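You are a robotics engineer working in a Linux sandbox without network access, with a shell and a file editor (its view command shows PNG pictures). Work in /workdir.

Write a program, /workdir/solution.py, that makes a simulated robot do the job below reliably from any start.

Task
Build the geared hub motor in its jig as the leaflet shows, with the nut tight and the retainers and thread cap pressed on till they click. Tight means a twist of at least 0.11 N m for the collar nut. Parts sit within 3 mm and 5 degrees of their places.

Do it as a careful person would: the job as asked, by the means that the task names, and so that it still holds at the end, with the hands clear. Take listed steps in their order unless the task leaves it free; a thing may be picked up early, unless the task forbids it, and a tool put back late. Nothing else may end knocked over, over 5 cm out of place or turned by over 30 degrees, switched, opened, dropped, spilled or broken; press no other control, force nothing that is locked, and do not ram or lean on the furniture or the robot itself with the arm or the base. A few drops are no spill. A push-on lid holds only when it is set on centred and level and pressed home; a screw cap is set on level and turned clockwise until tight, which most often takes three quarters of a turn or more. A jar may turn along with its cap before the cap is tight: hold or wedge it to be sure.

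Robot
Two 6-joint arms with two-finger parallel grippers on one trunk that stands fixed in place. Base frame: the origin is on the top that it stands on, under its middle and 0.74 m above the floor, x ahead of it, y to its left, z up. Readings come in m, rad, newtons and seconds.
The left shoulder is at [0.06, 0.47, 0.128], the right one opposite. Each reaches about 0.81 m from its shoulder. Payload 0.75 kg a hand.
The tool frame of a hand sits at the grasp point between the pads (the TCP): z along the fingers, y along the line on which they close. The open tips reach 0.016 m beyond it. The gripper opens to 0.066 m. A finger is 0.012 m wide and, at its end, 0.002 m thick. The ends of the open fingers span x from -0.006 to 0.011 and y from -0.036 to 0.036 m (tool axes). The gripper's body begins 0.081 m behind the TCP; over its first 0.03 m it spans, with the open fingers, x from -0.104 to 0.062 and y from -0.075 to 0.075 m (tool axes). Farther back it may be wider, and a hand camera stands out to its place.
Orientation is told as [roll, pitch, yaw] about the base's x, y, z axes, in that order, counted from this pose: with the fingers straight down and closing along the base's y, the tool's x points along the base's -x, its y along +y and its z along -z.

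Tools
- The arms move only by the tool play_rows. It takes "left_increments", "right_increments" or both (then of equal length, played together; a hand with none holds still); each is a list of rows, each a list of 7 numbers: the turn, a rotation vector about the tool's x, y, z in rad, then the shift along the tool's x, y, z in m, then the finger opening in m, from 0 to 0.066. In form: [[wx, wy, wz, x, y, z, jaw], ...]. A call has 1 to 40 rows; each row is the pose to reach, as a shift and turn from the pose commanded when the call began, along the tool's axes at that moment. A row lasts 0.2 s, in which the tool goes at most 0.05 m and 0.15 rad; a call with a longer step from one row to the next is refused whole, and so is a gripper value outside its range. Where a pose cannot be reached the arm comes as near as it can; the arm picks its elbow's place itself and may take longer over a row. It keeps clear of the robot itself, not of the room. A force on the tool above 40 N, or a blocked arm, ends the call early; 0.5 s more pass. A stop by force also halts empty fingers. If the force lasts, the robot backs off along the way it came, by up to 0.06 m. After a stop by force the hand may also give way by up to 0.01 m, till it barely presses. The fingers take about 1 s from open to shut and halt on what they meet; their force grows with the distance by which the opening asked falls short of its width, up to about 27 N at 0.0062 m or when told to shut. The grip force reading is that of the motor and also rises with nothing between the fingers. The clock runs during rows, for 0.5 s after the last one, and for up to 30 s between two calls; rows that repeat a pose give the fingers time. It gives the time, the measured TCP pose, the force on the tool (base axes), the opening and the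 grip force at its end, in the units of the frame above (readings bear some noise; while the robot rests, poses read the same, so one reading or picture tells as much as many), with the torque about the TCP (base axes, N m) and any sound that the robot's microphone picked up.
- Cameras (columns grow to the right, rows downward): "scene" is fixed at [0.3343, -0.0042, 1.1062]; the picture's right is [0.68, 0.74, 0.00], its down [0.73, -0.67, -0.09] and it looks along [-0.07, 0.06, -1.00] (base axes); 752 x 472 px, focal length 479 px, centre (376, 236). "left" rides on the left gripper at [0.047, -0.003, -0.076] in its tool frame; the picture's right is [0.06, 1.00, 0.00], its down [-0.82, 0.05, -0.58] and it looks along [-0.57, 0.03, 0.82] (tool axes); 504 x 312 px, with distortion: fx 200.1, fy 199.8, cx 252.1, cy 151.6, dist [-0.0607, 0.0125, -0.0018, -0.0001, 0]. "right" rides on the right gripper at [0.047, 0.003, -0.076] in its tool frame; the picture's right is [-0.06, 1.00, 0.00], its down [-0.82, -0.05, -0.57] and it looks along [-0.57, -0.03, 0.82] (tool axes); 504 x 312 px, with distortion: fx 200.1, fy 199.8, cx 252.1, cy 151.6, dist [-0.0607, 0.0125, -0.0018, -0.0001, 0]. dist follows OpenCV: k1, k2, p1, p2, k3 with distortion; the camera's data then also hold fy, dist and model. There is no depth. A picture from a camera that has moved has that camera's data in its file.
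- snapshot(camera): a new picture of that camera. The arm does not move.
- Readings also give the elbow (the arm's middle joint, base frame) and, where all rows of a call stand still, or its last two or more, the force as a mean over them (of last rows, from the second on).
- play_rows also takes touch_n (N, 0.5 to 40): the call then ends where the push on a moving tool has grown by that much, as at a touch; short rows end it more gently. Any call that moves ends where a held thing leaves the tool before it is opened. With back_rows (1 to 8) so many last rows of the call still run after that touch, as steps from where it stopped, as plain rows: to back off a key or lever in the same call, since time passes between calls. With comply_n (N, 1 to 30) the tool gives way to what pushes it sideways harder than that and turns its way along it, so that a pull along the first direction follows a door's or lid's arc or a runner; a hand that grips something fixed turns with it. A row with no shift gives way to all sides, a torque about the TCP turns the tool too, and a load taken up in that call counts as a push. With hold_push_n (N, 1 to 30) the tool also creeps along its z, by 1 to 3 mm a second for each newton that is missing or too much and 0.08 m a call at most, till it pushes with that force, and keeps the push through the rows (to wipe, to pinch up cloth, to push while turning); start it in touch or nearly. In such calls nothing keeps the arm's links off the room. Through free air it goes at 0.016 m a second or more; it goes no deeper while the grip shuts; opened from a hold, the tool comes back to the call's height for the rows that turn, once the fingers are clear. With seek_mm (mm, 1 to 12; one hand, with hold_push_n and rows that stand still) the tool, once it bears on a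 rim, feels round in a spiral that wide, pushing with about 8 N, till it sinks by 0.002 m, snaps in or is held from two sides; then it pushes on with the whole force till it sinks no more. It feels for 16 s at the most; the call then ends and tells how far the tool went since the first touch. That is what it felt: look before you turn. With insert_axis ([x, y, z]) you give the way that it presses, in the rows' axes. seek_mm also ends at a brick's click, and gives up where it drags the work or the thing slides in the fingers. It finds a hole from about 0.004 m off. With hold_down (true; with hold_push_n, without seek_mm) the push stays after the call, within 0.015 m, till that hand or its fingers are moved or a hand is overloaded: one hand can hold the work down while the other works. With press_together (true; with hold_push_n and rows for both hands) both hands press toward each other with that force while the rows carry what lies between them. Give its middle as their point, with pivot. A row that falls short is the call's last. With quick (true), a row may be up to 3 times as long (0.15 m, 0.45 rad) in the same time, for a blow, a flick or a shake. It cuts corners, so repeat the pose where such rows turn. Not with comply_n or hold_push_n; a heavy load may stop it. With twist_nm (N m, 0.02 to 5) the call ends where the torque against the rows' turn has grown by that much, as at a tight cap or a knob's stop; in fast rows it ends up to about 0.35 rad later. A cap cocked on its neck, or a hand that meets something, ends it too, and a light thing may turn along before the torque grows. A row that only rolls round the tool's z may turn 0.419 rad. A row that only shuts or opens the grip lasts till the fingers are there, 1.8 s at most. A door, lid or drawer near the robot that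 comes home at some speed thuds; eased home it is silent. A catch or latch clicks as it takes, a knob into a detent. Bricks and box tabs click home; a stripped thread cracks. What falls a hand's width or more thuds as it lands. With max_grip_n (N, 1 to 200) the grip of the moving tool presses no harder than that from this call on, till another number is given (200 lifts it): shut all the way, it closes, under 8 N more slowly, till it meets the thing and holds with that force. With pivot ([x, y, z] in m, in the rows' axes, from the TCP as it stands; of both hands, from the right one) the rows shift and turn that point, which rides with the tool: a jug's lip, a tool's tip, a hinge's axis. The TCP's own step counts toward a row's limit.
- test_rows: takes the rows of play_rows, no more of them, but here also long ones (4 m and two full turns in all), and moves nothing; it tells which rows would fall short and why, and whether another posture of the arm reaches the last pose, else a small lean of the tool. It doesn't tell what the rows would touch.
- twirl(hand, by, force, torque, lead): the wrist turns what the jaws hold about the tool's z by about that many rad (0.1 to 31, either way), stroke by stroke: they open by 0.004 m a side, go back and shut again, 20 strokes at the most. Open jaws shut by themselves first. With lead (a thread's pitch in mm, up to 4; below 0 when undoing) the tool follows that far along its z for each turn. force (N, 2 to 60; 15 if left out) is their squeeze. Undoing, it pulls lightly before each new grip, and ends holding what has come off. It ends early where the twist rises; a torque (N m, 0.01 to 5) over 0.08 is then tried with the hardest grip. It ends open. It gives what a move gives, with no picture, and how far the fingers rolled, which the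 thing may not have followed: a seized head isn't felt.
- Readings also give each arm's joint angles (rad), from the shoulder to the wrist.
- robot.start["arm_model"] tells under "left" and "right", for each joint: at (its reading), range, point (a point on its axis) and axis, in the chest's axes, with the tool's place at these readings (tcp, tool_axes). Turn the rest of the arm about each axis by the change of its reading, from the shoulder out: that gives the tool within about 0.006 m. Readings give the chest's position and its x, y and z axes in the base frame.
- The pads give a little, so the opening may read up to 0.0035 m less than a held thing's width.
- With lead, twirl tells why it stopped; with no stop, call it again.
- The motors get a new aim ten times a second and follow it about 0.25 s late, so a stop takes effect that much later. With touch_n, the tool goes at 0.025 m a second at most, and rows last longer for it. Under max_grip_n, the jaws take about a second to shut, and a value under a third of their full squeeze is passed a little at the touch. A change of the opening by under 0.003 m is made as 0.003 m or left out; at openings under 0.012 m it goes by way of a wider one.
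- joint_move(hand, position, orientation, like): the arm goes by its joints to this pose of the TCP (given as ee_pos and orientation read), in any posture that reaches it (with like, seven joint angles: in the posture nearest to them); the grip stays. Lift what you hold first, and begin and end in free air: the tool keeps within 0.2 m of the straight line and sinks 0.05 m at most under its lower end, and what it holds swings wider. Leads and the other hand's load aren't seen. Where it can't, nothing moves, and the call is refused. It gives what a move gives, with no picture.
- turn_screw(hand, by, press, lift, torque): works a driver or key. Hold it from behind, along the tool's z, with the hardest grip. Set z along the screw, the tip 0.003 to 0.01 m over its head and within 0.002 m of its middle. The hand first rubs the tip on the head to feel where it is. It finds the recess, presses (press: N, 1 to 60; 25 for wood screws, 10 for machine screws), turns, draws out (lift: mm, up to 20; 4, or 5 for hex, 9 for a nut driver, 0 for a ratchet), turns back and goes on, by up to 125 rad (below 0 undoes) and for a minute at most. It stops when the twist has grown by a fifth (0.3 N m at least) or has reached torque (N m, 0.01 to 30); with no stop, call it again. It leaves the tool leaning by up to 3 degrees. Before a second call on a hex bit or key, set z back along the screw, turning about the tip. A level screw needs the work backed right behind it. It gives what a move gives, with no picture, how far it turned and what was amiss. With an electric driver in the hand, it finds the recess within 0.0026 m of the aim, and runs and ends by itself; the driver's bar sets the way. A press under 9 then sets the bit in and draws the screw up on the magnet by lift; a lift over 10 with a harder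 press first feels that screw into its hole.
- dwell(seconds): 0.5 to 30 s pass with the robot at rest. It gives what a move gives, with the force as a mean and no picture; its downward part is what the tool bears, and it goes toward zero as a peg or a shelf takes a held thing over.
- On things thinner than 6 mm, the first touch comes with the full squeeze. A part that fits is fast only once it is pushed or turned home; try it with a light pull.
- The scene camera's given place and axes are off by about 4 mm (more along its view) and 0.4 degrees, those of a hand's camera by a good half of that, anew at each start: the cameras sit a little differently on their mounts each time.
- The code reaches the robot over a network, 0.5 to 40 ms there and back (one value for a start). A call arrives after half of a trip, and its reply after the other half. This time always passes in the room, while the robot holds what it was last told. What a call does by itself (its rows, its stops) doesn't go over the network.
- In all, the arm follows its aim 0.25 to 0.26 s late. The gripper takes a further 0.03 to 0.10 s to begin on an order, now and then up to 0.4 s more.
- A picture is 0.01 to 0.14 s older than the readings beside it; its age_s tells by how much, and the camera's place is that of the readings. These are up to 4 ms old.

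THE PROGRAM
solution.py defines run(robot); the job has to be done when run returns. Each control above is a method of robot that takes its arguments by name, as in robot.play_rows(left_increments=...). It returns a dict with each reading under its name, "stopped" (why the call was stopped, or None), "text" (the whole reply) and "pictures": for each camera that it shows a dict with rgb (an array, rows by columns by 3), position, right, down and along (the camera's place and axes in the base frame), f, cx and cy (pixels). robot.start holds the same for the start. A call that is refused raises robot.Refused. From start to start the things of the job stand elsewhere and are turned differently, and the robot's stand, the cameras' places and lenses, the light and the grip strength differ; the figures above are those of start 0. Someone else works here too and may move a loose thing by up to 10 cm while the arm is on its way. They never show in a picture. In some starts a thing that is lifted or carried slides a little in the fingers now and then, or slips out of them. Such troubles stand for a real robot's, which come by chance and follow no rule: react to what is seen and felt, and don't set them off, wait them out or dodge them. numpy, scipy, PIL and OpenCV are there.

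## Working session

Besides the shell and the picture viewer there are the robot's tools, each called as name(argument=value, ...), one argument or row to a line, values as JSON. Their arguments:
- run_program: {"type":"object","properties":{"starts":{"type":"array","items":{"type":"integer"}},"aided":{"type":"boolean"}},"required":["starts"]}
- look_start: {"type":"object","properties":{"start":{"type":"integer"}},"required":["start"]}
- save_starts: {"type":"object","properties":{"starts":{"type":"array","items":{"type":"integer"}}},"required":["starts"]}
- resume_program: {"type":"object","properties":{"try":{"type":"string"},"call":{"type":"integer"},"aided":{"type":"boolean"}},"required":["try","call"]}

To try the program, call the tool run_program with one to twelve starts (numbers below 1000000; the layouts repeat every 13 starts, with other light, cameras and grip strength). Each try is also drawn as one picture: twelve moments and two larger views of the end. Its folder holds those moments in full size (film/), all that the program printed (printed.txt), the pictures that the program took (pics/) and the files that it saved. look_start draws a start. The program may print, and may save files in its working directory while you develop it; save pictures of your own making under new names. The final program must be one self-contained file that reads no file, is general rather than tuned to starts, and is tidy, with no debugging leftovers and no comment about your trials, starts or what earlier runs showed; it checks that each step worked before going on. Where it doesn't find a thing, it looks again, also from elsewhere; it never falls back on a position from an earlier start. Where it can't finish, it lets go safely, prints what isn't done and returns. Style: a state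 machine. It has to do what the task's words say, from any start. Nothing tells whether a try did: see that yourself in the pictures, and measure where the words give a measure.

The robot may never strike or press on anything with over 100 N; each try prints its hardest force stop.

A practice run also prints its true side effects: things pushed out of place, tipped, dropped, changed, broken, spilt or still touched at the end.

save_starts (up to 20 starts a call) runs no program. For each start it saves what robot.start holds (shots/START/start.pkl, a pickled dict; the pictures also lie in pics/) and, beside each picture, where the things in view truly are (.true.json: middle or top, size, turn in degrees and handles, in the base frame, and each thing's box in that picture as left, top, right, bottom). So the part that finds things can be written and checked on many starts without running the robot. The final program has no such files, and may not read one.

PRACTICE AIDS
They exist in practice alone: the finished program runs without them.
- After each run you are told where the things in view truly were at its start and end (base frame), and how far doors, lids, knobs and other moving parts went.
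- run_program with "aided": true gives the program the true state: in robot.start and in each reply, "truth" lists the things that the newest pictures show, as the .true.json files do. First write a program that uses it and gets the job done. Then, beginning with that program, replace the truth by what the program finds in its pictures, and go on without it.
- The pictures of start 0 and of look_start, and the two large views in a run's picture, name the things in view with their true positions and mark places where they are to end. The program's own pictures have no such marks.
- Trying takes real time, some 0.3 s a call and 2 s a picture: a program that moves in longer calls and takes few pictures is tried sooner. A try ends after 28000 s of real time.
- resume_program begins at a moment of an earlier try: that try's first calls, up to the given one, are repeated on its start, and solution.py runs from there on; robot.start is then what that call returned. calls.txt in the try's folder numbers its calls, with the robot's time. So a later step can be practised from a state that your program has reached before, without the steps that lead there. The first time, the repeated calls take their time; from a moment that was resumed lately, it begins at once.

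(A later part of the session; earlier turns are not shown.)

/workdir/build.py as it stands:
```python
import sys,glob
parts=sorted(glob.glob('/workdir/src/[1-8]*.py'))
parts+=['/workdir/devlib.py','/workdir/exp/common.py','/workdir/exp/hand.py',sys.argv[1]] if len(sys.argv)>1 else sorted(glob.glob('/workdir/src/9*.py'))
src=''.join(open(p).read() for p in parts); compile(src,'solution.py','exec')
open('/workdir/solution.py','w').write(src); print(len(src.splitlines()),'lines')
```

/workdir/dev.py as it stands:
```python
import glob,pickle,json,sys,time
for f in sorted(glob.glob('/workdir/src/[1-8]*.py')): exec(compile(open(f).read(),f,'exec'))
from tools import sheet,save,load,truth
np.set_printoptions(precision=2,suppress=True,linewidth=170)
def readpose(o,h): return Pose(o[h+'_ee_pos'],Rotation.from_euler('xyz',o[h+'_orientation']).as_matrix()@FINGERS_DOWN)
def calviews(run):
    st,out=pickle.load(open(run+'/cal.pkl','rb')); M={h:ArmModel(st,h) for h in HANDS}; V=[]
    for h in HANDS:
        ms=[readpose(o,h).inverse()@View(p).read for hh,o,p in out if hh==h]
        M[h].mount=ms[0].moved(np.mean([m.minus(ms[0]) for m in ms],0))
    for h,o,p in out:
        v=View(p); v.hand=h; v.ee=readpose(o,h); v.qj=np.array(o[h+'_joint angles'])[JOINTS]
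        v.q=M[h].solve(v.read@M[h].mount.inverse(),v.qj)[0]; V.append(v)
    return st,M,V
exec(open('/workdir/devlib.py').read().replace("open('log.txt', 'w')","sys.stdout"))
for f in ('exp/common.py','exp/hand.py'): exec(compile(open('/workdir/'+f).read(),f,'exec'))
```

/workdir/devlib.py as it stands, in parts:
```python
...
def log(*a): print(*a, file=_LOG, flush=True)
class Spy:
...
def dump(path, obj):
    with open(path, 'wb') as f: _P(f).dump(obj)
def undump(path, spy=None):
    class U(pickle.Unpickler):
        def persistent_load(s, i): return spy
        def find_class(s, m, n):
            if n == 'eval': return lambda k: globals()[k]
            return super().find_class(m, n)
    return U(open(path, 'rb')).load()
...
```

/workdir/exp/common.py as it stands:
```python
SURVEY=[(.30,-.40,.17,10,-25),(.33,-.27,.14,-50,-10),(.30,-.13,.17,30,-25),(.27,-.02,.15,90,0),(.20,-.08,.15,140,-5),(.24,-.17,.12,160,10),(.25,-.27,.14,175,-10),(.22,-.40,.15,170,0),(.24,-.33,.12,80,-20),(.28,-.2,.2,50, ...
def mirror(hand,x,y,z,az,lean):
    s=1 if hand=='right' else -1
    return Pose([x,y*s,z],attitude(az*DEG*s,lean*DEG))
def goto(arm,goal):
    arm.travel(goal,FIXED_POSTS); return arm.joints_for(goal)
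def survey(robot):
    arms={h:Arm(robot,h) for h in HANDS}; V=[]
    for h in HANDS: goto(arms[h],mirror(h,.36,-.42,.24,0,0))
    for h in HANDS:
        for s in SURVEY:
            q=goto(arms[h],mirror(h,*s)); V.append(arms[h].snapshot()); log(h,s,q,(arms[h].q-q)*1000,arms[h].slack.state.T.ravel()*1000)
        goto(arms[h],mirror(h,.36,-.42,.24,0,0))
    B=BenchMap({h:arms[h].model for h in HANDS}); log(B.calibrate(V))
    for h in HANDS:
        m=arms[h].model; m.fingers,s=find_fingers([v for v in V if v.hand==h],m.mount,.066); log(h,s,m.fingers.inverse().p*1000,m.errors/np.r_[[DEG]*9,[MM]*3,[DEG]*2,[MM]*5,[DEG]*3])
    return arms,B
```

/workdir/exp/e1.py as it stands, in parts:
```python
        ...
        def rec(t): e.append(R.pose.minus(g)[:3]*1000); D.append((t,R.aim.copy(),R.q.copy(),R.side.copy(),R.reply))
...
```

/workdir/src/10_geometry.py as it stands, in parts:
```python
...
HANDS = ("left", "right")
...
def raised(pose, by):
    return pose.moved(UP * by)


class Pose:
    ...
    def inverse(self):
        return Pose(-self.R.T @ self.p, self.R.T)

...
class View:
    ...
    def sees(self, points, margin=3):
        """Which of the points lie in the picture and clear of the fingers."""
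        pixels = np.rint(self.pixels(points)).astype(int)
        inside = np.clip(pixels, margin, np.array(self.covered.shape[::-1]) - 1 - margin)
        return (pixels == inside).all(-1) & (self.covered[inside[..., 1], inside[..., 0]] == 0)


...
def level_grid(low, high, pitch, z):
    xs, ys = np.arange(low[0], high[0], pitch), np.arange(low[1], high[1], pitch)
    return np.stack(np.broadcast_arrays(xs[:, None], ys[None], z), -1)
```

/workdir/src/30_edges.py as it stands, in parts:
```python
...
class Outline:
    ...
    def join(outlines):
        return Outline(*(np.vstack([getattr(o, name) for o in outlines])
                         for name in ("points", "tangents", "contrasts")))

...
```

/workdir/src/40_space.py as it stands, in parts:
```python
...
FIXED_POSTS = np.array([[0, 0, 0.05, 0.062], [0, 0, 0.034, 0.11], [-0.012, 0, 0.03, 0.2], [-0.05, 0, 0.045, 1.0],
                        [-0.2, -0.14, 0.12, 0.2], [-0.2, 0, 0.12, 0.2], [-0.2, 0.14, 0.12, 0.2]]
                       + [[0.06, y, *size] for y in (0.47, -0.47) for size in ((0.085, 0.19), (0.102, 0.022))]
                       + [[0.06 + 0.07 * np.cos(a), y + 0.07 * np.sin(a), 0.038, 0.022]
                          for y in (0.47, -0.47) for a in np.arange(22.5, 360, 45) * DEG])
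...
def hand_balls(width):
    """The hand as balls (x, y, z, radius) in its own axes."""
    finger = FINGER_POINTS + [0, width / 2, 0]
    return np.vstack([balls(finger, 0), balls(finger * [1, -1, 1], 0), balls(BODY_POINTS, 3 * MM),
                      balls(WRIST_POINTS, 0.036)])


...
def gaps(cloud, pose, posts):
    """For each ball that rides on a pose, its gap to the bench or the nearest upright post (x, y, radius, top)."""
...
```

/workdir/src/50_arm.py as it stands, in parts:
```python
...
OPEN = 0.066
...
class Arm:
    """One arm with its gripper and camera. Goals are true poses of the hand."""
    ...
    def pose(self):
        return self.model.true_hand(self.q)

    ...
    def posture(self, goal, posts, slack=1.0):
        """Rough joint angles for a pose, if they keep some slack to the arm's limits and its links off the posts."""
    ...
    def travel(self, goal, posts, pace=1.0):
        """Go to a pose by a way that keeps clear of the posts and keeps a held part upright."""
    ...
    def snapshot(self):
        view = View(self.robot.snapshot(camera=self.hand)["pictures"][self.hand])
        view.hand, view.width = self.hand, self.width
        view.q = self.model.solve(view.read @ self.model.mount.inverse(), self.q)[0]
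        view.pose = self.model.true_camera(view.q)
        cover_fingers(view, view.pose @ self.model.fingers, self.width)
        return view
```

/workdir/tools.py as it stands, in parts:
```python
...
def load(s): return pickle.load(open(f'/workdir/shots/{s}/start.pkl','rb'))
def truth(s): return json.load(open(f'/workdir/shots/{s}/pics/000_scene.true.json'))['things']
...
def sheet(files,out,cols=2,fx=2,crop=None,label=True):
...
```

View /workdir/start0/pics/000_scene.png

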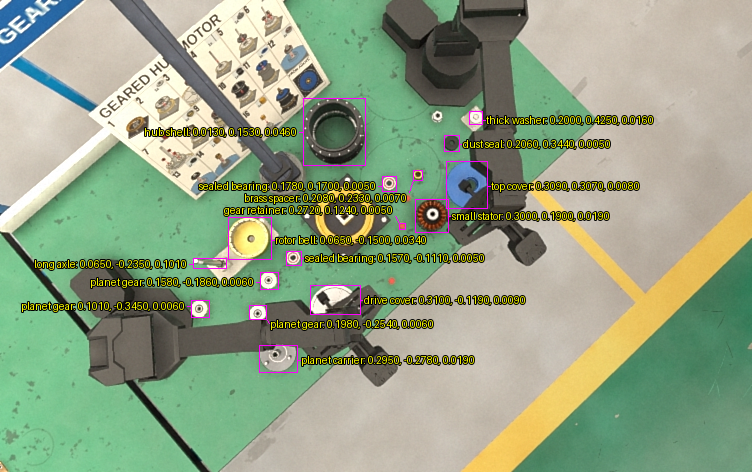

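```bash
cd /workdir; cat exp/e24.py exp/e25.py; cat exp/e23.py; python - <<'E'
from tools import *
for s in range(13):
    T=truth(s)
    print(s,' | '.join('%s %.0f,%.0f'%(t['name'][:9],*(np.array(t.get('middle') or t.get('top'))[:2]*1000)) for t in T))
E
```

```text
SHAPES['nut']=Shape([(5.5,10.5,0,14)],[polygon(6,20.6,14,PALE),polygon(6,10.8,14,-PALE)])
@guarded
def run(robot,box):
    C=restore(robot,'/workdir/runs/035_start0/ck_nut_ready.pkl'); box.append(C); arm=C.arms['left']; p=C.find('nut'); b=arm.bearing(p.pose.p)
    point=np.array([.001,-.0004,.016]); top=p.pose.p.copy()
    def nutfit(V,g,zs=(0,)):
        fit=max((Fit(V,p.shape.outline,Pose(g+UP*dz,turn(UP*a*DEG)),freedom([1*MM,1*MM,1*MM],[0,0,5*DEG])) for a in range(0,60,10) for dz in zs),key=lambda f:f.support)
        log('  nut at',fit.pose.p*1000,yaw_of(fit.pose)/DEG,fit.support); p.pose=fit.pose
        for v in V: C.show(v,p,fit.pose)
    def rep(tag):
        h=arm.pose; log('   ',tag,(h.apply(point)-top)*1000,'F',np.array(arm.reply['left_ft_force']),'T',arm.reply['left_wrist_torque'][2],'w %.1f'%(arm.width*1000),'j7 %.0f lead %.1f'%(arm.q[5]/DEG,(arm.aim-arm.q)[5]*1000))
    def spin(by):
        arm.play(list(arm.aim+np.outer(np.linspace(0,by,int(abs(by)/.13)+2)[1:],-np.eye(6)[5])))
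    arm.grip(.034); spin(-120*DEG); turns=0
    for k in range(14):
        R=attitude(azimuth_of(arm.pose),0); goal=Pose(at_height(top+[.001,-.0005,0],max(.1768,.1836-turns*.001)+.0055)-R@point,R); arm.settle(goal,point,across=1*MM,height=1.2*MM,tries=3)
        rep('back'); arm.grip(0.0); rep('shut'); done=False
        if k==5: checkpoint(C,'nut_mid')
        for i in range(2 if k<5 else 8):
            by=120 if k<5 else 30; spin(by*DEG); rep('turn'); turns+=by/360
            if abs(arm.reply['left_wrist_torque'][2])>.16 or arm.width>.0215: done=True; break
        arm.grip(.034); v=C.look(arm,'tw'); log(turns); nutfit([v],at_height(top,.1836-turns*.001))
        if done: break
        spin(-240*DEG)
    checkpoint(C,'nut')
SHAPES['nut']=Shape([(5.5,10.5,0,14)],[polygon(6,20.6,14,PALE),polygon(6,10.8,14,-PALE)])
@guarded
def run(robot,box):
    C=restore(robot,'/workdir/runs/038_start0/ck_nut.pkl'); box.append(C); arm=C.arms['left']; n=C.find('nut'); n.fitted=True
    arm.line(raised(arm.pose,.04)); GRIPS['cap']=Grip(18,3,0,14,0); p=C.find('cap')
    top=see_axle(C,arm)
    b=arm.bearing(top)
    for a,l in ((-30,55),): v=observe(C,arm,top-UP*.01,b+a*DEG,l*DEG,.115,'side',10*DEG); C.show(v,n,Pose(at_height(top,.1765),n.pose.R))
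    arm,lean,side,a1,a2=C.plan(p,Pose(at_height(top,.190)),.198,['left'],[0,-10,-20,-30],lift=.04)
    C.pick(p,arm,a1,lean,side,lift=.04)
    arm.travel(C.seat_goal(arm,Pose(top+UP*.02),a2),C.posts(p),.7); C.in_hand(arm,p,'hover'); goal=C.seat_goal(arm,Pose(top),a2); A=turn(UP*a2)
    def rep(tag):
        h=arm.pose@arm.hold; log('   ',tag,(h.p-top)@A*1000,'tilt',h.R[:,2]@A[:,:2]/DEG,'F',np.array(arm.reply['left_ft_force'])@A,'w %.1f'%(arm.width*1000))
    arm.line(raised(goal,.012),.012); rep('12'); arm.line(raised(goal,.006),.003); rep('6')
    arm.settle(raised(goal,.003),arm.hold.p,across=.5*MM,height=2*MM); rep('settled')
    for h in np.arange(-.002,-.015,-.002):
        arm.line(raised(goal,h),.002,learn=False); rep('%.0f'%(h*1000))
        if (arm.pose@arm.hold).p[2]-top[2]-h>2.5*MM: break
    p.pose=arm.pose@arm.hold; C.in_hand(arm,p,'in'); arm.play([arm.q+arm.slack.lead(arm.q)]); C.release(p,arm,.025); checkpoint(C,'cap_on')
    g=hand_at(at_height(top,p.pose.p[2]+.014+.005),b,0); arm.line(raised(g,.006),.006); arm.grip(.004); arm.settle(g,across=.7*MM,height=2*MM); C.miss(arm,g,'ready')
    arm.line(raised(g,-5*MM),.003,learn=False)
    z,heard=shove(C,arm,g,TIP,.200,28,home=28); arm.line(raised(g,.02),.01,learn=False)
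    v=observe(C,arm,top-UP*.01,b-30*DEG,55*DEG,.115,'side',10*DEG); C.show(v,p,Pose(at_height(top,z-.014)))
    park(C,arm); checkpoint(C,'cap')
SHAPES['nut']=Shape([(5.5,10.5,0,14)],[polygon(6,20.6,14,PALE),polygon(6,10.8,14,-PALE)])
@guarded
def run(robot,box):
    C=restore(robot,'/workdir/runs/034_start0/ck_nut_let.pkl'); box.append(C); arm=C.arms['left']; p=C.find('nut'); b=arm.bearing(p.pose.p); c=p.pose.p+UP*.005
    V=[observe(C,arm,c,b+a*DEG,l*DEG,.115,'nut',10*DEG) for a,l in ((-40,45),(40,15))]
    def nutfit(V,g,zs=(0,)):
        fit=max((Fit(V,p.shape.outline,Pose(g+UP*dz,turn(UP*a*DEG)),freedom([1*MM,1*MM,2*MM],[0,0,5*DEG])) for a in range(0,60,10) for dz in zs),key=lambda f:f.support)
        log('  nut at',fit.pose.p*1000,yaw_of(fit.pose)/DEG,fit.support); p.pose=fit.pose
        for v in V: C.show(v,p,fit.pose)
    nutfit(V,at_height(p.pose.p,.184))
    az=b+wrap(yaw_of(p.pose)-b,60*DEG); R=attitude(az,0); point=np.array([.001,-.0004,.016]); goal=Pose(p.pose.p+UP*.006-R@point,R); A=turn(UP*az); top=p.pose.p
    def rep(tag):
        h=arm.pose; log('   ',tag,(h.apply(point)-top)*1000,'deg',h.minus(goal)[3:]/DEG,'F',np.array(arm.reply['left_ft_force']),'T',np.array(arm.reply['left_wrist_torque']),'w %.1f'%(arm.width*1000),'q',arm.q)
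    arm.jaw=.034; arm.travel(raised(goal,.025),C.posts()); rep('over'); arm.line(raised(goal,.004),.006); arm.settle(goal,point); rep('at')
    checkpoint(C,'nut_ready')
    for k in range(3):
        r=C.robot.twirl(hand='left',by=6.28,force=20,torque=.2,lead=1.5); arm.note(r); log(r['time_s']); rep('twirled')
        v=C.look(arm,'tw'); nutfit([v],p.pose.p,(0,-.002,-.004))Traceback (most recent call last):
  File "<stdin>", line 4, in <module>
  File "<stdin>", line 4, in <genexpr>
IndexError: too many indices for array: array is 0-dimensional, but 1 were indexed
```

```bash
cd /workdir; python - <<'E'
from tools import *
print(truth(0)[0]); print(json.load(open('/workdir/shots/0/pics/000_scene.true.json')).keys())
for s in range(13):
    T=truth(s)
    k=[a for a in T[0] if 'middle' in a][0]
    print(s,' | '.join('%s %.0f,%.0f'%(t['name'].split()[-1][:6],*(np.array(t[k])[:2]*1000)) for t in T))
E
```

```text
{'name': 'drive cover', 'centre': [0.31, -0.119, 0.009], 'size': [0.114, 0.114, 0.018], 'yaw': 90.0, 'tilt': 0, 'foot_top_z': [0.0, 0.018], 'box': [310, 285, 360, 314]}
dict_keys(['time_s', 'things'])Traceback (most recent call last):
  File "<stdin>", line 5, in <module>
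IndexError: list index out of range
```

```bash
cd /workdir; python - <<'E'
from tools import *
import glob
for s in range(13):
    T={}
    for f in glob.glob(f'shots/{s}/pics/*.true.json'):
        for t in json.load(open(f))['things']: T[(t['name'],tuple(t['centre']))]=t
    print(s,' | '.join('%s %.0f,%.0f'%(t['name'].split()[-1][:4],*(np.array(t['centre'])[:2]*1000)) for k,t in sorted(T.items())))
print({k[0]:(t['size'],t['foot_top_z']) for k,t in T.items()})
E
```

```text
0 spac 208,233 | cove 310,-119 | seal 206,344 | reta 272,124 | shel 13,153 | axle 65,-235 | carr 295,-278 | gear 101,-345 | gear 158,-186 | gear 198,-254 | bell 65,-150 | bear 157,-111 | bear 178,170 | stat 300,190 | wash 200,425 | cove 309,307
1 spac 108,358 | cove 277,-144 | seal 168,371 | reta 361,22 | shel 35,194 | axle 65,-235 | carr 315,-280 | gear 125,-311 | gear 159,-161 | gear 172,-229 | bell 65,-150 | bear 56,-65 | bear 169,230 | stat 320,188 | wash 200,425 | cove 303,323
2 spac -16,288 | cove 313,-159 | seal 173,242 | reta 306,-66 | reta 337,38 | reta 345,-19 | shel 18,166 | axle 65,-285 | carr 306,-351 | gear 199,-331 | bell 65,-200 | bear 52,-112 | bear 235,128 | stat 336,155 | wash 200,375 | cove 293,292
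3 spac 125,337 | cove 299,-140 | seal 146,283 | reta 362,26 | shel 22,229 | axle 65,-235 | carr 324,-304 | gear 68,-314 | gear 146,-247 | gear 154,-163 | bell 65,-150 | bear 144,219 | bear 156,-81 | stat 317,183 | wash 200,425 | cove 312,321
4 spac 204,165 | cove 329,-217 | seal 105,300 | reta 332,-94 | shel 62,160 | axle 115,-285 | carr 343,-372 | gear 169,-387 | gear 220,-225 | gear 228,-288 | bell 115,-200 | bear 236,-151 | bear 269,111 | stat 352,104 | wash 250,375 | cove 351,282
5 spac 179,281 | cove 311,-124 | seal 170,368 | reta 219,-100 | reta 294,108 | reta 347,105 | shel 47,225 | carr 342,-267 | gear 180,-220 | gear 183,-151 | gear 229,-298 | bell 65,-150 | bear 187,223 | stat 317,181 | wash 200,425 | cove 296,323
6 spac 41,308 | cove 288,-176 | seal 181,232 | reta 305,-56 | shel 6,179 | axle 65,-285 | carr 301,-304 | gear 180,-222 | gear 215,-283 | gear 249,-391 | bell 65,-200 | bear 155,-162 | bear 190,134 | stat 322,105 | wash 200,375 | cove 279,258
7 spac -5,325 | cove 291,-172 | seal 178,266 | reta 329,-71 | shel 16,147 | axle 65,-235 | carr 306,-302 | gear 166,-296 | gear 172,-210 | gear 172,-134 | bell 65,-150 | bear 142,-71 | bear 176,157 | stat 330,154 | wash 200,425 | cove 320,304
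8 spac 59,305 | cove 302,-142 | seal 173,303 | reta 335,-19 | shel -7,168 | axle 65,-235 | carr 281,-313 | gear 154,-251 | gear 156,-310 | gear 171,-174 | bell 65,-150 | bear 158,227 | bear 176,-73 | stat 296,191 | wash 200,425 | cove 304,332
9 spac 71,270 | cove 295,-217 | seal 162,214 | reta 186,-172 | reta 304,-120 | shel 33,140 | axle 65,-335 | carr 280,-354 | gear 157,-346 | gear 179,-289 | gear 266,-453 | bell 65,-250 | bear 169,126 | bear 186,-222 | stat 284,85 | cove 304,206
10 spac 216,249 | cove 282,-170 | seal 98,322 | reta 341,-41 | shel 101,179 | axle 65,-285 | carr 276,-320 | gear 128,-340 | gear 159,-194 | gear 183,-417 | bell 65,-200 | bear 182,-129 | bear 232,108 | stat 322,110 | wash 200,375 | cove 310,277
11 spac 49,315 | cove 304,-229 | seal 142,325 | reta 322,-51 | shel 17,135 | axle 65,-285 | carr 324,-366 | gear 153,-211 | gear 196,-306 | gear 208,-383 | bell 65,-200 | bear 194,154 | bear 263,-128 | stat 321,133 | wash 200,375 | cove 322,290
12 spac 87,331 | cove 278,-113 | seal 152,375 | reta 195,-84 | shel 23,149 | axle 65,-235 | carr 306,-262 | gear 171,-147 | gear 184,-208 | gear 186,-336 | bell 65,-150 | bear 150,-70 | bear 207,186 | stat 335,201 | wash 200,425 | cove 286,320
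{'drive cover': ([0.114, 0.114, 0.018], [0.0, 0.018]), 'sealed bearing': ([0.032, 0.032, 0.01], [0.0, 0.01]), 'long axle': ([0.017, 0.017, 0.186], [0.008, 0.194]), 'planet carrier': ([0.084, 0.084, 0.038], [0.0, 0.038]), 'planet gear': ([0.035, 0.035, 0.012], [0.0, 0.012]), 'rotor bell': ([0.09, 0.09, 0.051], [0.008, 0.059]), 'small stator': ([0.075, 0.075, 0.038], [0.0, 0.038]), 'hub shell': ([0.134, 0.134, 0.091], [0.0, 0.091]), 'top cover': ([0.114, 0.114, 0.016], [0.0, 0.016]), 'dust seal': ([0.036, 0.036, 0.009], [0.0, 0.009]), 'brass spacer': ([0.02, 0.02, 0.014], [0.0, 0.014]), 'thick washer': ([0.03, 0.03, 0.004], [0.014, 0.018]), 'gear retainer': ([0.014, 0.014, 0.009], [0.0, 0.009])}
```

```bash
cd /workdir; cat > t16.py <<'E'
from dev import *
import tools
C,n=undump('runs/032_start0/ck_washer.pkl'); arm=C.arms['right']; v0=[v for v in C.bench.views if v.hand=='right'][0]
grid=level_grid([-.10,-.56],[.43,.10],.005,0.01)
def cover(s):
    g=mirror('right',*s); v=copy.copy(v0); v.pose=g@arm.model.fingers.inverse(); d=v.pose.p-grid; r=np.linalg.norm(d,axis=-1); c=d[...,2]/r
    ok=v.sees(grid)&(c>.6); return ok*np.clip(c/r*.2,0,1), arm.posture(g,FIXED_POSTS), gaps(hand_balls(.066),g,FIXED_POSTS).min(), gaps(hand_balls(.066),g,FIXED_POSTS[:0]).min()
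HIGH=[(.36,-.40,.24,0,10),(.33,-.12,.24,30,5),(.22,-.10,.24,20,-10),(.20,-.27,.24,0,-15),(.17,-.20,.24,150,10),(.15,-.24,.24,90,10),(.27,-.27,.24,-80,5)]
LOW=[(.30,-.40,.17,10,-25),(.33,-.27,.14,-50,-10),(.30,-.13,.17,30,-25),(.27,-.02,.15,90,0),(.20,-.08,.15,140,-5),(.25,-.27,.14,175,-10),(.22,-.40,.15,170,0),(.24,-.33,.12,80,-20)]
ims=[]
for S in (HIGH,LOW,HIGH+LOW):
    Q=[]
    for s in S:
        c,q,gp,low=cover(s); Q.append(c)
        if len(S)<10: print(s,q,'%.0f %.0f'%(gp*1000,low*1000))
    Q=np.sort(Q,0)[::-1]
    for k in (0,1): ims.append(cv2.resize(cv2.applyColorMap(np.uint8(Q[k]*255),cv2.COLORMAP_TURBO)[::-1,::-1],None,fx=2,fy=2,interpolation=0))
    ims.append(cv2.resize(cv2.applyColorMap(np.uint8(np.minimum((Q>0).sum(0)*50,255)),cv2.COLORMAP_TURBO)[::-1,::-1],None,fx=2,fy=2,interpolation=0))
tools.sheet(ims,'v/a.png',3,1)
E
python t16.py
```

```text
(0.36, -0.4, 0.24, 0, 10) [ 0.25 -0.28  1.84 -0.03  1.41  0.25] 223 223
(0.33, -0.12, 0.24, 30, 5) [ 0.92  0.24  1.23 -0.01  1.6   0.39] 223 223
(0.22, -0.1, 0.24, 20, -10) [1.09 0.24 1.23 0.14 1.8  0.76] 224 224
(0.2, -0.27, 0.24, 0, -15) [ 0.8  -0.27  1.84  0.21  1.75  0.81] 129 225
(0.17, -0.2, 0.24, 150, 10) [ 1.06 -0.23  1.8   0.19  1.57 -1.56] 223 223
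(0.15, -0.24, 0.24, 90, 10) [ 1.13 -0.48  2.    0.09  1.46 -0.45] 223 223
(0.27, -0.27, 0.24, -80, 5) [ 0.8  -0.2   1.75 -0.05  1.64  2.19] 223 223
(0.3, -0.4, 0.17, 10, -25) [ 0.25 -0.05  1.89  0.05  1.74  0.07] 149 155
(0.33, -0.27, 0.14, -50, -10) [ 0.53 -0.02  1.9   0.2   1.29  1.34] 124 124
(0.3, -0.13, 0.17, 30, -25) [0.87 0.49 1.12 0.18 1.93 0.37] 155 155
(0.27, -0.02, 0.15, 90, 0) [ 1.12  0.5   1.11  0.02  1.53 -0.45] 134 134
(0.2, -0.08, 0.15, 140, -5) [ 1.26  0.23  1.54 -0.06  1.41 -1.18] 134 134
(0.25, -0.27, 0.14, 175, -10) [ 0.91 -0.29  2.19 -0.14  1.15 -2.09] 124 124
(0.22, -0.4, 0.15, 170, 0) [ 0.4  -0.6   2.37  0.02  1.37 -2.57] 43 134
(0.24, -0.33, 0.12, 80, -20) [ 0.81 -0.16  2.17 -0.17  1.43 -0.53] 101 105
```

View /workdir/v/a.png

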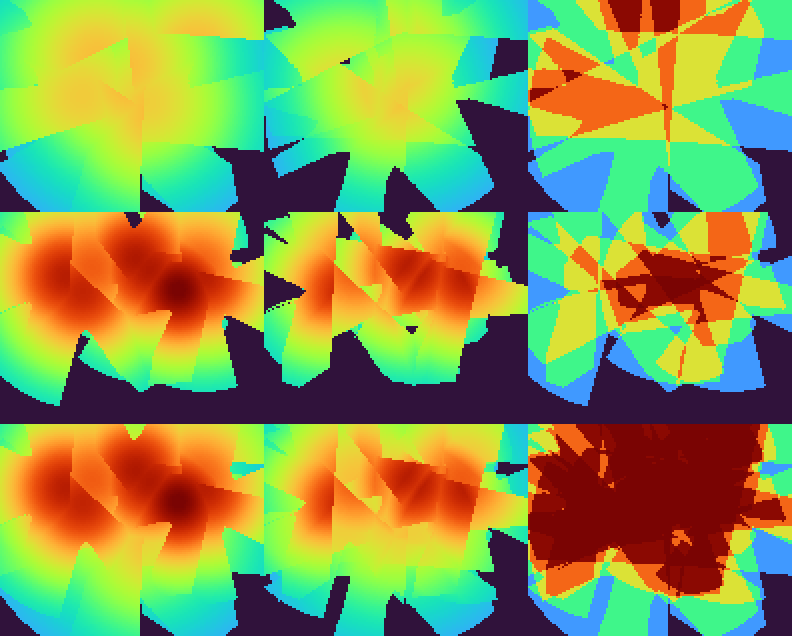

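```bash
cd /workdir; cat > exp/e27.py <<'E'
HIGH=[(.36,-.40,.24,0,10),(.27,-.27,.24,-80,5),(.33,-.12,.24,30,5),(.22,-.10,.24,20,-10),(.20,-.27,.24,0,-15),(.15,-.24,.24,90,10),(.17,-.20,.24,150,10)]
LOW=[(.20,-.08,.15,140,-5),(.27,-.02,.15,90,0),(.30,-.13,.17,30,-25),(.24,-.33,.12,80,-20),(.25,-.27,.14,175,-10),(.22,-.40,.15,170,0),(.33,-.27,.14,-50,-10),(.30,-.40,.17,10,-25)]
@guarded
def run(robot,box):
    robot=Spy(robot); t0=time.time()
    arms={h:Arm(robot,h) for h in HANDS}; V=[]; T=list(robot.start['truth'])
    posts=np.vstack([FIXED_POSTS]+[[*t['centre'][:2],t['size'][0]/2+.012,t['foot_top_z'][1]+.005] for t in T]+[[.2,0,.1,.045]])
    for h in HANDS: arms[h].travel(mirror(h,*HIGH[0]),posts)
    def shot(h,tag):
        v=arms[h].snapshot(); v.tag=tag; V.append(v); T.extend(robot.rec[-1][2].get('truth',[]))
    for h in HANDS:
        arm=arms[h]
        for s in HIGH: arm.travel(mirror(h,*s),posts); shot(h,'high')
        for s in LOW:
            for up in np.arange(0,.11,.02):
                g=raised(mirror(h,*s),up)
                if arm.posture(g,posts) is not None and gaps(hand_balls(OPEN),g,posts).min()>.02:
                    try: arm.travel(g,posts); shot(h,'low')
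                    except Setback as e: log(h,s,e)
                    break
            log(h,s,up)
        arm.travel(mirror(h,*HIGH[0]),posts)
    scene=robot.snapshot(camera='scene')['pictures']['scene']
    dump('survey.pkl',(arms,V,T,scene)); print(robot.n,'calls',arms['right'].reply['time_s'],time.time()-t0)
E
python build.py exp/e27.py
```

```text
1430 lines
```

run_program(
  starts=[0,1,2,3,4,5,6],
  aided=true,
)

```text
start 0: the program ran to its end; ended at 131 s after 67 calls; force stops 0; side effects: none; picture: runs/041_start0/film.png
truly, at the start (base frame, m): drive cover middle [0.31, -0.119, 0.009], turned 90.0 degrees; sealed bearing middle [0.157, -0.111, 0.005], turned 121.0 degrees; long axle middle [0.065, -0.235, 0.101], turned 90.0 degrees; planet carrier middle [0.295, -0.278, 0.019], turned 61.0 degrees; planet gear middle [0.158, -0.186, 0.006], turned 77.0 degrees; planet gear middle [0.198, -0.254, 0.006], turned 71.0 degrees; planet gear middle [0.101, -0.345, 0.006], turned 58.0 degrees; rotor bell middle [0.065, -0.15, 0.034], turned 90.0 degrees; small stator middle [0.3, 0.19, 0.019], turned 85.0 degrees; hub shell middle [0.013, 0.153, 0.046], turned 70.0 degrees; top cover middle [0.309, 0.307, 0.008], turned 93.0 degrees; sealed bearing middle [0.178, 0.17, 0.005], turned 122.0 degrees; dust seal middle [0.206, 0.344, 0.005], turned 107.0 degrees; brass spacer middle [0.208, 0.233, 0.007], turned 60.0 degrees; thick washer middle [0.2, 0.425, 0.016], turned 90.0 degrees; gear retainer middle [0.272, 0.124, 0.005], turned 80.0 degrees
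truly, at the end (base frame, m): drive cover middle [0.31, -0.119, 0.009], turned 90.0 degrees; sealed bearing middle [0.157, -0.111, 0.005], turned 121.0 degrees; long axle middle [0.065, -0.235, 0.101], turned 90.0 degrees; planet carrier middle [0.295, -0.278, 0.019], turned 61.0 degrees; planet gear middle [0.158, -0.186, 0.006], turned 77.0 degrees; planet gear middle [0.198, -0.254, 0.006], turned 71.0 degrees; planet gear middle [0.101, -0.345, 0.006], turned 58.0 degrees; rotor bell middle [0.065, -0.15, 0.034], turned 90.0 degrees; small stator middle [0.3, 0.19, 0.019], turned 85.0 degrees; hub shell middle [0.013, 0.153, 0.046], turned 70.0 degrees; top cover middle [0.309, 0.307, 0.008], turned 93.0 degrees; sealed bearing middle [0.178, 0.17, 0.005], turned 122.0 degrees; dust seal middle [0.206, 0.344, 0.005], turned 107.0 degrees; brass spacer middle [0.208, 0.233, 0.007], turned 60.0 degrees; thick washer middle [0.2, 0.425, 0.016], turned 90.0 degrees; gear retainer middle [0.272, 0.124, 0.005], turned 80.0 degrees
67 calls 131.4 92.50157356262207

start 1: the program ran to its end; ended at 131 s after 67 calls; force stops 0; side effects: none; picture: runs/041_start1/film.png
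truly, at the start (base frame, m): drive cover middle [0.277, -0.144, 0.009], turned 92.0 degrees; sealed bearing middle [0.056, -0.065, 0.005], turned 90.0 degrees; long axle middle [0.065, -0.235, 0.101], turned 90.0 degrees; planet carrier middle [0.315, -0.28, 0.019], turned 111.0 degrees; planet gear middle [0.159, -0.161, 0.006], turned 62.0 degrees; planet gear middle [0.172, -0.229, 0.006], turned 60.0 degrees; planet gear middle [0.125, -0.311, 0.006], turned 98.0 degrees; rotor bell middle [0.065, -0.15, 0.034], turned 90.0 degrees; small stator middle [0.32, 0.188, 0.019], turned 105.0 degrees; hub shell middle [0.035, 0.194, 0.046], turned 72.0 degrees; top cover middle [0.303, 0.323, 0.008], turned 88.0 degrees; sealed bearing middle [0.169, 0.23, 0.005], turned 123.0 degrees; dust seal middle [0.168, 0.371, 0.005], turned 100.0 degrees; brass spacer middle [0.108, 0.358, 0.007], turned 97.0 degrees; thick washer middle [0.2, 0.425, 0.016], turned 90.0 degrees; gear retainer middle [0.361, 0.022, 0.005], turned 87.0 degrees
truly, at the end (base frame, m): drive cover middle [0.277, -0.144, 0.009], turned 92.0 degrees; sealed bearing middle [0.056, -0.065, 0.005], turned 90.0 degrees; long axle middle [0.065, -0.235, 0.101], turned 90.0 degrees; planet carrier middle [0.315, -0.28, 0.019], turned 111.0 degrees; planet gear middle [0.159, -0.161, 0.006], turned 62.0 degrees; planet gear middle [0.172, -0.229, 0.006], turned 60.0 degrees; planet gear middle [0.125, -0.311, 0.006], turned 98.0 degrees; rotor bell middle [0.065, -0.15, 0.034], turned 90.0 degrees; small stator middle [0.32, 0.188, 0.019], turned 105.0 degrees; hub shell middle [0.035, 0.194, 0.046], turned 72.0 degrees; top cover middle [0.303, 0.323, 0.008], turned 88.0 degrees; sealed bearing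 middle [0.169, 0.23, 0.005], turned 123.0 degrees; dust seal middle [0.168, 0.371, 0.005], turned 100.0 degrees; brass spacer middle [0.108, 0.358, 0.007], turned 97.0 degrees; thick washer middle [0.2, 0.425, 0.016], turned 90.0 degrees; gear retainer middle [0.361, 0.022, 0.005], turned 87.0 degrees
67 calls 131.4 92.97339248657227

start 2: the program ran to its end; ended at 133 s after 67 calls; force stops 0; side effects: none; picture: runs/041_start2/film.png
truly, at the start (base frame, m): drive cover middle [0.313, -0.159, 0.009], turned 92.0 degrees; sealed bearing middle [0.052, -0.112, 0.005], turned 92.0 degrees; long axle middle [0.065, -0.285, 0.101], turned 90.0 degrees; planet carrier middle [0.306, -0.351, 0.019], turned 68.0 degrees; planet gear middle [0.199, -0.331, 0.006], turned 76.0 degrees; rotor bell middle [0.065, -0.2, 0.034], turned 90.0 degrees; small stator middle [0.336, 0.155, 0.019], turned 105.0 degrees; hub shell middle [0.018, 0.166, 0.046], turned 110.0 degrees; top cover middle [0.293, 0.292, 0.008], turned 92.0 degrees; sealed bearing middle [0.235, 0.128, 0.005], turned 56.0 degrees; dust seal middle [0.173, 0.242, 0.005], turned 102.0 degrees; brass spacer middle [-0.016, 0.288, 0.007], turned 105.0 degrees; thick washer middle [0.2, 0.375, 0.016], turned 90.0 degrees; gear retainer middle [0.345, -0.019, 0.005], turned 102.0 degrees; gear retainer middle [0.306, -0.066, 0.005], turned 112.0 degrees; gear retainer middle [0.337, 0.038, 0.005], turned 92.0 degrees
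truly, at the end (base frame, m): drive cover middle [0.313, -0.159, 0.009], turned 92.0 degrees; sealed bearing middle [0.052, -0.112, 0.005], turned 92.0 degrees; long axle middle [0.065, -0.285, 0.101], turned 90.0 degrees; planet carrier middle [0.306, -0.351, 0.019], turned 68.0 degrees; planet gear middle [0.155, -0.133, 0.006], turned 78.0 degrees; planet gear middle [0.195, -0.232, 0.006], turned 115.0 degrees; planet gear middle [0.199, -0.331, 0.006], turned 76.0 degrees; rotor bell middle [0.065, -0.2, 0.034], turned 90.0 degrees; small stator middle [0.336, 0.155, 0.019], turned 105.0 degrees; hub shell middle [0.018, 0.166, 0.046], turned 110.0 degrees; top cover middle [0.293, 0.292, 0.008], turned 92.0 degrees; sealed bearing middle [0.235, 0.128, 0.005], turned 56.0 degrees; dust seal middle [0.173, 0.242, 0.005], turned 102.0 degrees; brass spacer middle [-0.016, 0.288, 0.007], turned 105.0 degrees; thick washer middle [0.2, 0.375, 0.016], turned 90.0 degrees; gear retainer middle [0.345, -0.019, 0.005], turned 102.0 degrees
67 calls 132.9 94.26000714302063

start 3: the program ran to its end; ended at 131 s after 67 calls; force stops 0; side effects: none; picture: runs/041_start3/film.png
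truly, at the start (base frame, m): drive cover middle [0.299, -0.14, 0.009], turned 96.0 degrees; sealed bearing middle [0.156, -0.081, 0.005], turned 109.0 degrees; long axle middle [0.065, -0.235, 0.101], turned 90.0 degrees; planet carrier middle [0.324, -0.304, 0.019], turned 101.0 degrees; planet gear middle [0.154, -0.163, 0.006], turned 94.0 degrees; planet gear middle [0.146, -0.247, 0.006], turned 104.0 degrees; planet gear middle [0.068, -0.314, 0.006], turned 81.0 degrees; rotor bell middle [0.065, -0.15, 0.034], turned 90.0 degrees; small stator middle [0.317, 0.183, 0.019], turned 77.0 degrees; hub shell middle [0.022, 0.229, 0.046], turned 85.0 degrees; top cover middle [0.312, 0.321, 0.008], turned 98.0 degrees; sealed bearing middle [0.144, 0.219, 0.005], turned 106.0 degrees; dust seal middle [0.146, 0.283, 0.005], turned 85.0 degrees; brass spacer middle [0.125, 0.337, 0.007], turned 74.0 degrees; thick washer middle [0.2, 0.425, 0.016], turned 90.0 degrees; gear retainer middle [0.362, 0.026, 0.005], turned 109.0 degrees
truly, at the end (base frame, m): drive cover middle [0.299, -0.14, 0.009], turned 96.0 degrees; sealed bearing middle [0.156, -0.081, 0.005], turned 109.0 degrees; long axle middle [0.065, -0.235, 0.101], turned 90.0 degrees; planet carrier middle [0.324, -0.304, 0.019], turned 101.0 degrees; planet gear middle [0.154, -0.163, 0.006], turned 94.0 degrees; planet gear middle [0.146, -0.247, 0.006], turned 104.0 degrees; planet gear middle [0.068, -0.314, 0.006], turned 81.0 degrees; rotor bell middle [0.065, -0.15, 0.034], turned 90.0 degrees; small stator middle [0.317, 0.183, 0.019], turned 77.0 degrees; hub shell middle [0.022, 0.229, 0.046], turned 85.0 degrees; top cover middle [0.312, 0.321, 0.008], turned 98.0 degrees; sealed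 bearing middle [0.144, 0.219, 0.005], turned 106.0 degrees; dust seal middle [0.146, 0.283, 0.005], turned 85.0 degrees; brass spacer middle [0.125, 0.337, 0.007], turned 74.0 degrees; thick washer middle [0.2, 0.425, 0.016], turned 90.0 degrees; gear retainer middle [0.362, 0.026, 0.005], turned 109.0 degrees
67 calls 130.9 92.91918516159058

start 4: the program ran to its end; ended at 132 s after 67 calls; force stops 0; side effects: none; picture: runs/041_start4/film.png
truly, at the start (base frame, m): drive cover middle [0.329, -0.217, 0.009], turned 87.0 degrees; sealed bearing middle [0.236, -0.151, 0.005], turned 96.0 degrees; long axle middle [0.115, -0.285, 0.101], turned 90.0 degrees; planet carrier middle [0.343, -0.372, 0.019], turned 64.0 degrees; planet gear middle [0.22, -0.225, 0.006], turned 122.0 degrees; planet gear middle [0.228, -0.288, 0.006], turned 83.0 degrees; planet gear middle [0.169, -0.387, 0.006], turned 82.0 degrees; rotor bell middle [0.115, -0.2, 0.034], turned 90.0 degrees; small stator middle [0.352, 0.104, 0.019], turned 89.0 degrees; hub shell middle [0.062, 0.16, 0.046], turned 95.0 degrees; top cover middle [0.351, 0.282, 0.008], turned 102.0 degrees; sealed bearing middle [0.269, 0.111, 0.005], turned 87.0 degrees; dust seal middle [0.105, 0.3, 0.005], turned 91.0 degrees; brass spacer middle [0.204, 0.165, 0.007], turned 83.0 degrees; thick washer middle [0.25, 0.375, 0.016], turned 90.0 degrees; gear retainer middle [0.332, -0.094, 0.005], turned 76.0 degrees
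truly, at the end (base frame, m): drive cover middle [0.329, -0.217, 0.009], turned 87.0 degrees; sealed bearing middle [0.236, -0.151, 0.005], turned 96.0 degrees; long axle middle [0.115, -0.285, 0.101], turned 90.0 degrees; planet carrier middle [0.343, -0.372, 0.019], turned 64.0 degrees; planet gear middle [0.22, -0.225, 0.006], turned 122.0 degrees; planet gear middle [0.228, -0.288, 0.006], turned 83.0 degrees; planet gear middle [0.169, -0.387, 0.006], turned 82.0 degrees; rotor bell middle [0.115, -0.2, 0.034], turned 90.0 degrees; small stator middle [0.352, 0.104, 0.019], turned 89.0 degrees; hub shell middle [0.062, 0.16, 0.046], turned 95.0 degrees; top cover middle [0.351, 0.282, 0.008], turned 102.0 degrees; sealed bearing middle [0.269, 0.111, 0.005], turned 87.0 degrees; dust seal middle [0.105, 0.3, 0.005], turned 91.0 degrees; brass spacer middle [0.204, 0.165, 0.007], turned 83.0 degrees; thick washer middle [0.25, 0.375, 0.016], turned 90.0 degrees; gear retainer middle [0.332, -0.094, 0.005], turned 76.0 degrees
67 calls 132.2 93.20631909370422

start 5: the program ran to its end; ended at 131 s after 67 calls; force stops 0; side effects: none; picture: runs/041_start5/film.png
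truly, at the start (base frame, m): drive cover middle [0.311, -0.124, 0.009], turned 79.0 degrees; planet carrier middle [0.342, -0.267, 0.019], turned 90.0 degrees; planet gear middle [0.183, -0.151, 0.006], turned 57.0 degrees; planet gear middle [0.18, -0.22, 0.006], turned 120.0 degrees; planet gear middle [0.229, -0.298, 0.006], turned 70.0 degrees; rotor bell middle [0.065, -0.15, 0.034], turned 90.0 degrees; small stator middle [0.317, 0.181, 0.019], turned 103.0 degrees; hub shell middle [0.047, 0.225, 0.046], turned 108.0 degrees; top cover middle [0.296, 0.323, 0.008], turned 83.0 degrees; sealed bearing middle [0.187, 0.223, 0.005], turned 108.0 degrees; dust seal middle [0.17, 0.368, 0.005], turned 86.0 degrees; brass spacer middle [0.179, 0.281, 0.007], turned 95.0 degrees; thick washer middle [0.2, 0.425, 0.016], turned 90.0 degrees; gear retainer middle [0.219, -0.1, 0.005], turned 93.0 degrees; gear retainer middle [0.347, 0.105, 0.005], turned 54.0 degrees; gear retainer middle [0.294, 0.108, 0.005], turned 104.0 degrees
truly, at the end (base frame, m): drive cover middle [0.311, -0.124, 0.009], turned 79.0 degrees; sealed bearing middle [0.159, -0.073, 0.005], turned 90.0 degrees; long axle middle [0.065, -0.235, 0.101], turned 90.0 degrees; planet carrier middle [0.342, -0.267, 0.019], turned 90.0 degrees; planet gear middle [0.183, -0.151, 0.006], turned 57.0 degrees; planet gear middle [0.18, -0.22, 0.006], turned 120.0 degrees; planet gear middle [0.229, -0.298, 0.006], turned 70.0 degrees; rotor bell middle [0.065, -0.15, 0.034], turned 90.0 degrees; small stator middle [0.317, 0.181, 0.019], turned 103.0 degrees; hub shell middle [0.047, 0.225, 0.046], turned 108.0 degrees; top cover middle [0.296, 0.323, 0.008], turned 83.0 degrees; sealed bearing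 middle [0.187, 0.223, 0.005], turned 108.0 degrees; dust seal middle [0.17, 0.368, 0.005], turned 86.0 degrees; brass spacer middle [0.179, 0.281, 0.007], turned 95.0 degrees; thick washer middle [0.2, 0.425, 0.016], turned 90.0 degrees; gear retainer middle [0.219, -0.1, 0.005], turned 93.0 degrees
67 calls 131.4 93.7071943283081

start 6: the program ran to its end; ended at 133 s after 67 calls; force stops 0; side effects: none; picture: runs/041_start6/film.png
truly, at the start (base frame, m): drive cover middle [0.288, -0.176, 0.009], turned 98.0 degrees; sealed bearing middle [0.155, -0.162, 0.005], turned 82.0 degrees; long axle middle [0.065, -0.285, 0.101], turned 90.0 degrees; planet carrier middle [0.301, -0.304, 0.019], turned 87.0 degrees; planet gear middle [0.18, -0.222, 0.006], turned 87.0 degrees; planet gear middle [0.215, -0.283, 0.006], turned 80.0 degrees; planet gear middle [0.249, -0.391, 0.006], turned 109.0 degrees; rotor bell middle [0.065, -0.2, 0.034], turned 90.0 degrees; small stator middle [0.322, 0.105, 0.019], turned 84.0 degrees; hub shell middle [0.006, 0.179, 0.046], turned 71.0 degrees; top cover middle [0.279, 0.258, 0.008], turned 93.0 degrees; sealed bearing middle [0.19, 0.134, 0.005], turned 63.0 degrees; dust seal middle [0.181, 0.232, 0.005], turned 108.0 degrees; brass spacer middle [0.041, 0.308, 0.007], turned 81.0 degrees; thick washer middle [0.2, 0.375, 0.016], turned 90.0 degrees; gear retainer middle [0.305, -0.056, 0.005], turned 86.0 degrees
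truly, at the end (base frame, m): drive cover middle [0.288, -0.176, 0.009], turned 98.0 degrees; sealed bearing middle [0.155, -0.162, 0.005], turned 82.0 degrees; long axle middle [0.065, -0.285, 0.101], turned 90.0 degrees; planet carrier middle [0.301, -0.304, 0.019], turned 87.0 degrees; planet gear middle [0.18, -0.222, 0.006], turned 87.0 degrees; planet gear middle [0.215, -0.283, 0.006], turned 80.0 degrees; planet gear middle [0.249, -0.391, 0.006], turned 109.0 degrees; rotor bell middle [0.065, -0.2, 0.034], turned 90.0 degrees; small stator middle [0.322, 0.105, 0.019], turned 84.0 degrees; hub shell middle [0.006, 0.179, 0.046], turned 71.0 degrees; top cover middle [0.279, 0.258, 0.008], turned 93.0 degrees; sealed bearing middle [0.19, 0.134, 0.005], turned 63.0 degrees; dust seal middle [0.181, 0.232, 0.005], turned 108.0 degrees; brass spacer middle [0.041, 0.308, 0.007], turned 81.0 degrees; thick washer middle [0.2, 0.375, 0.016], turned 90.0 degrees; gear retainer middle [0.305, -0.056, 0.005], turned 86.0 degrees
67 calls 133.2 93.59987187385559
```

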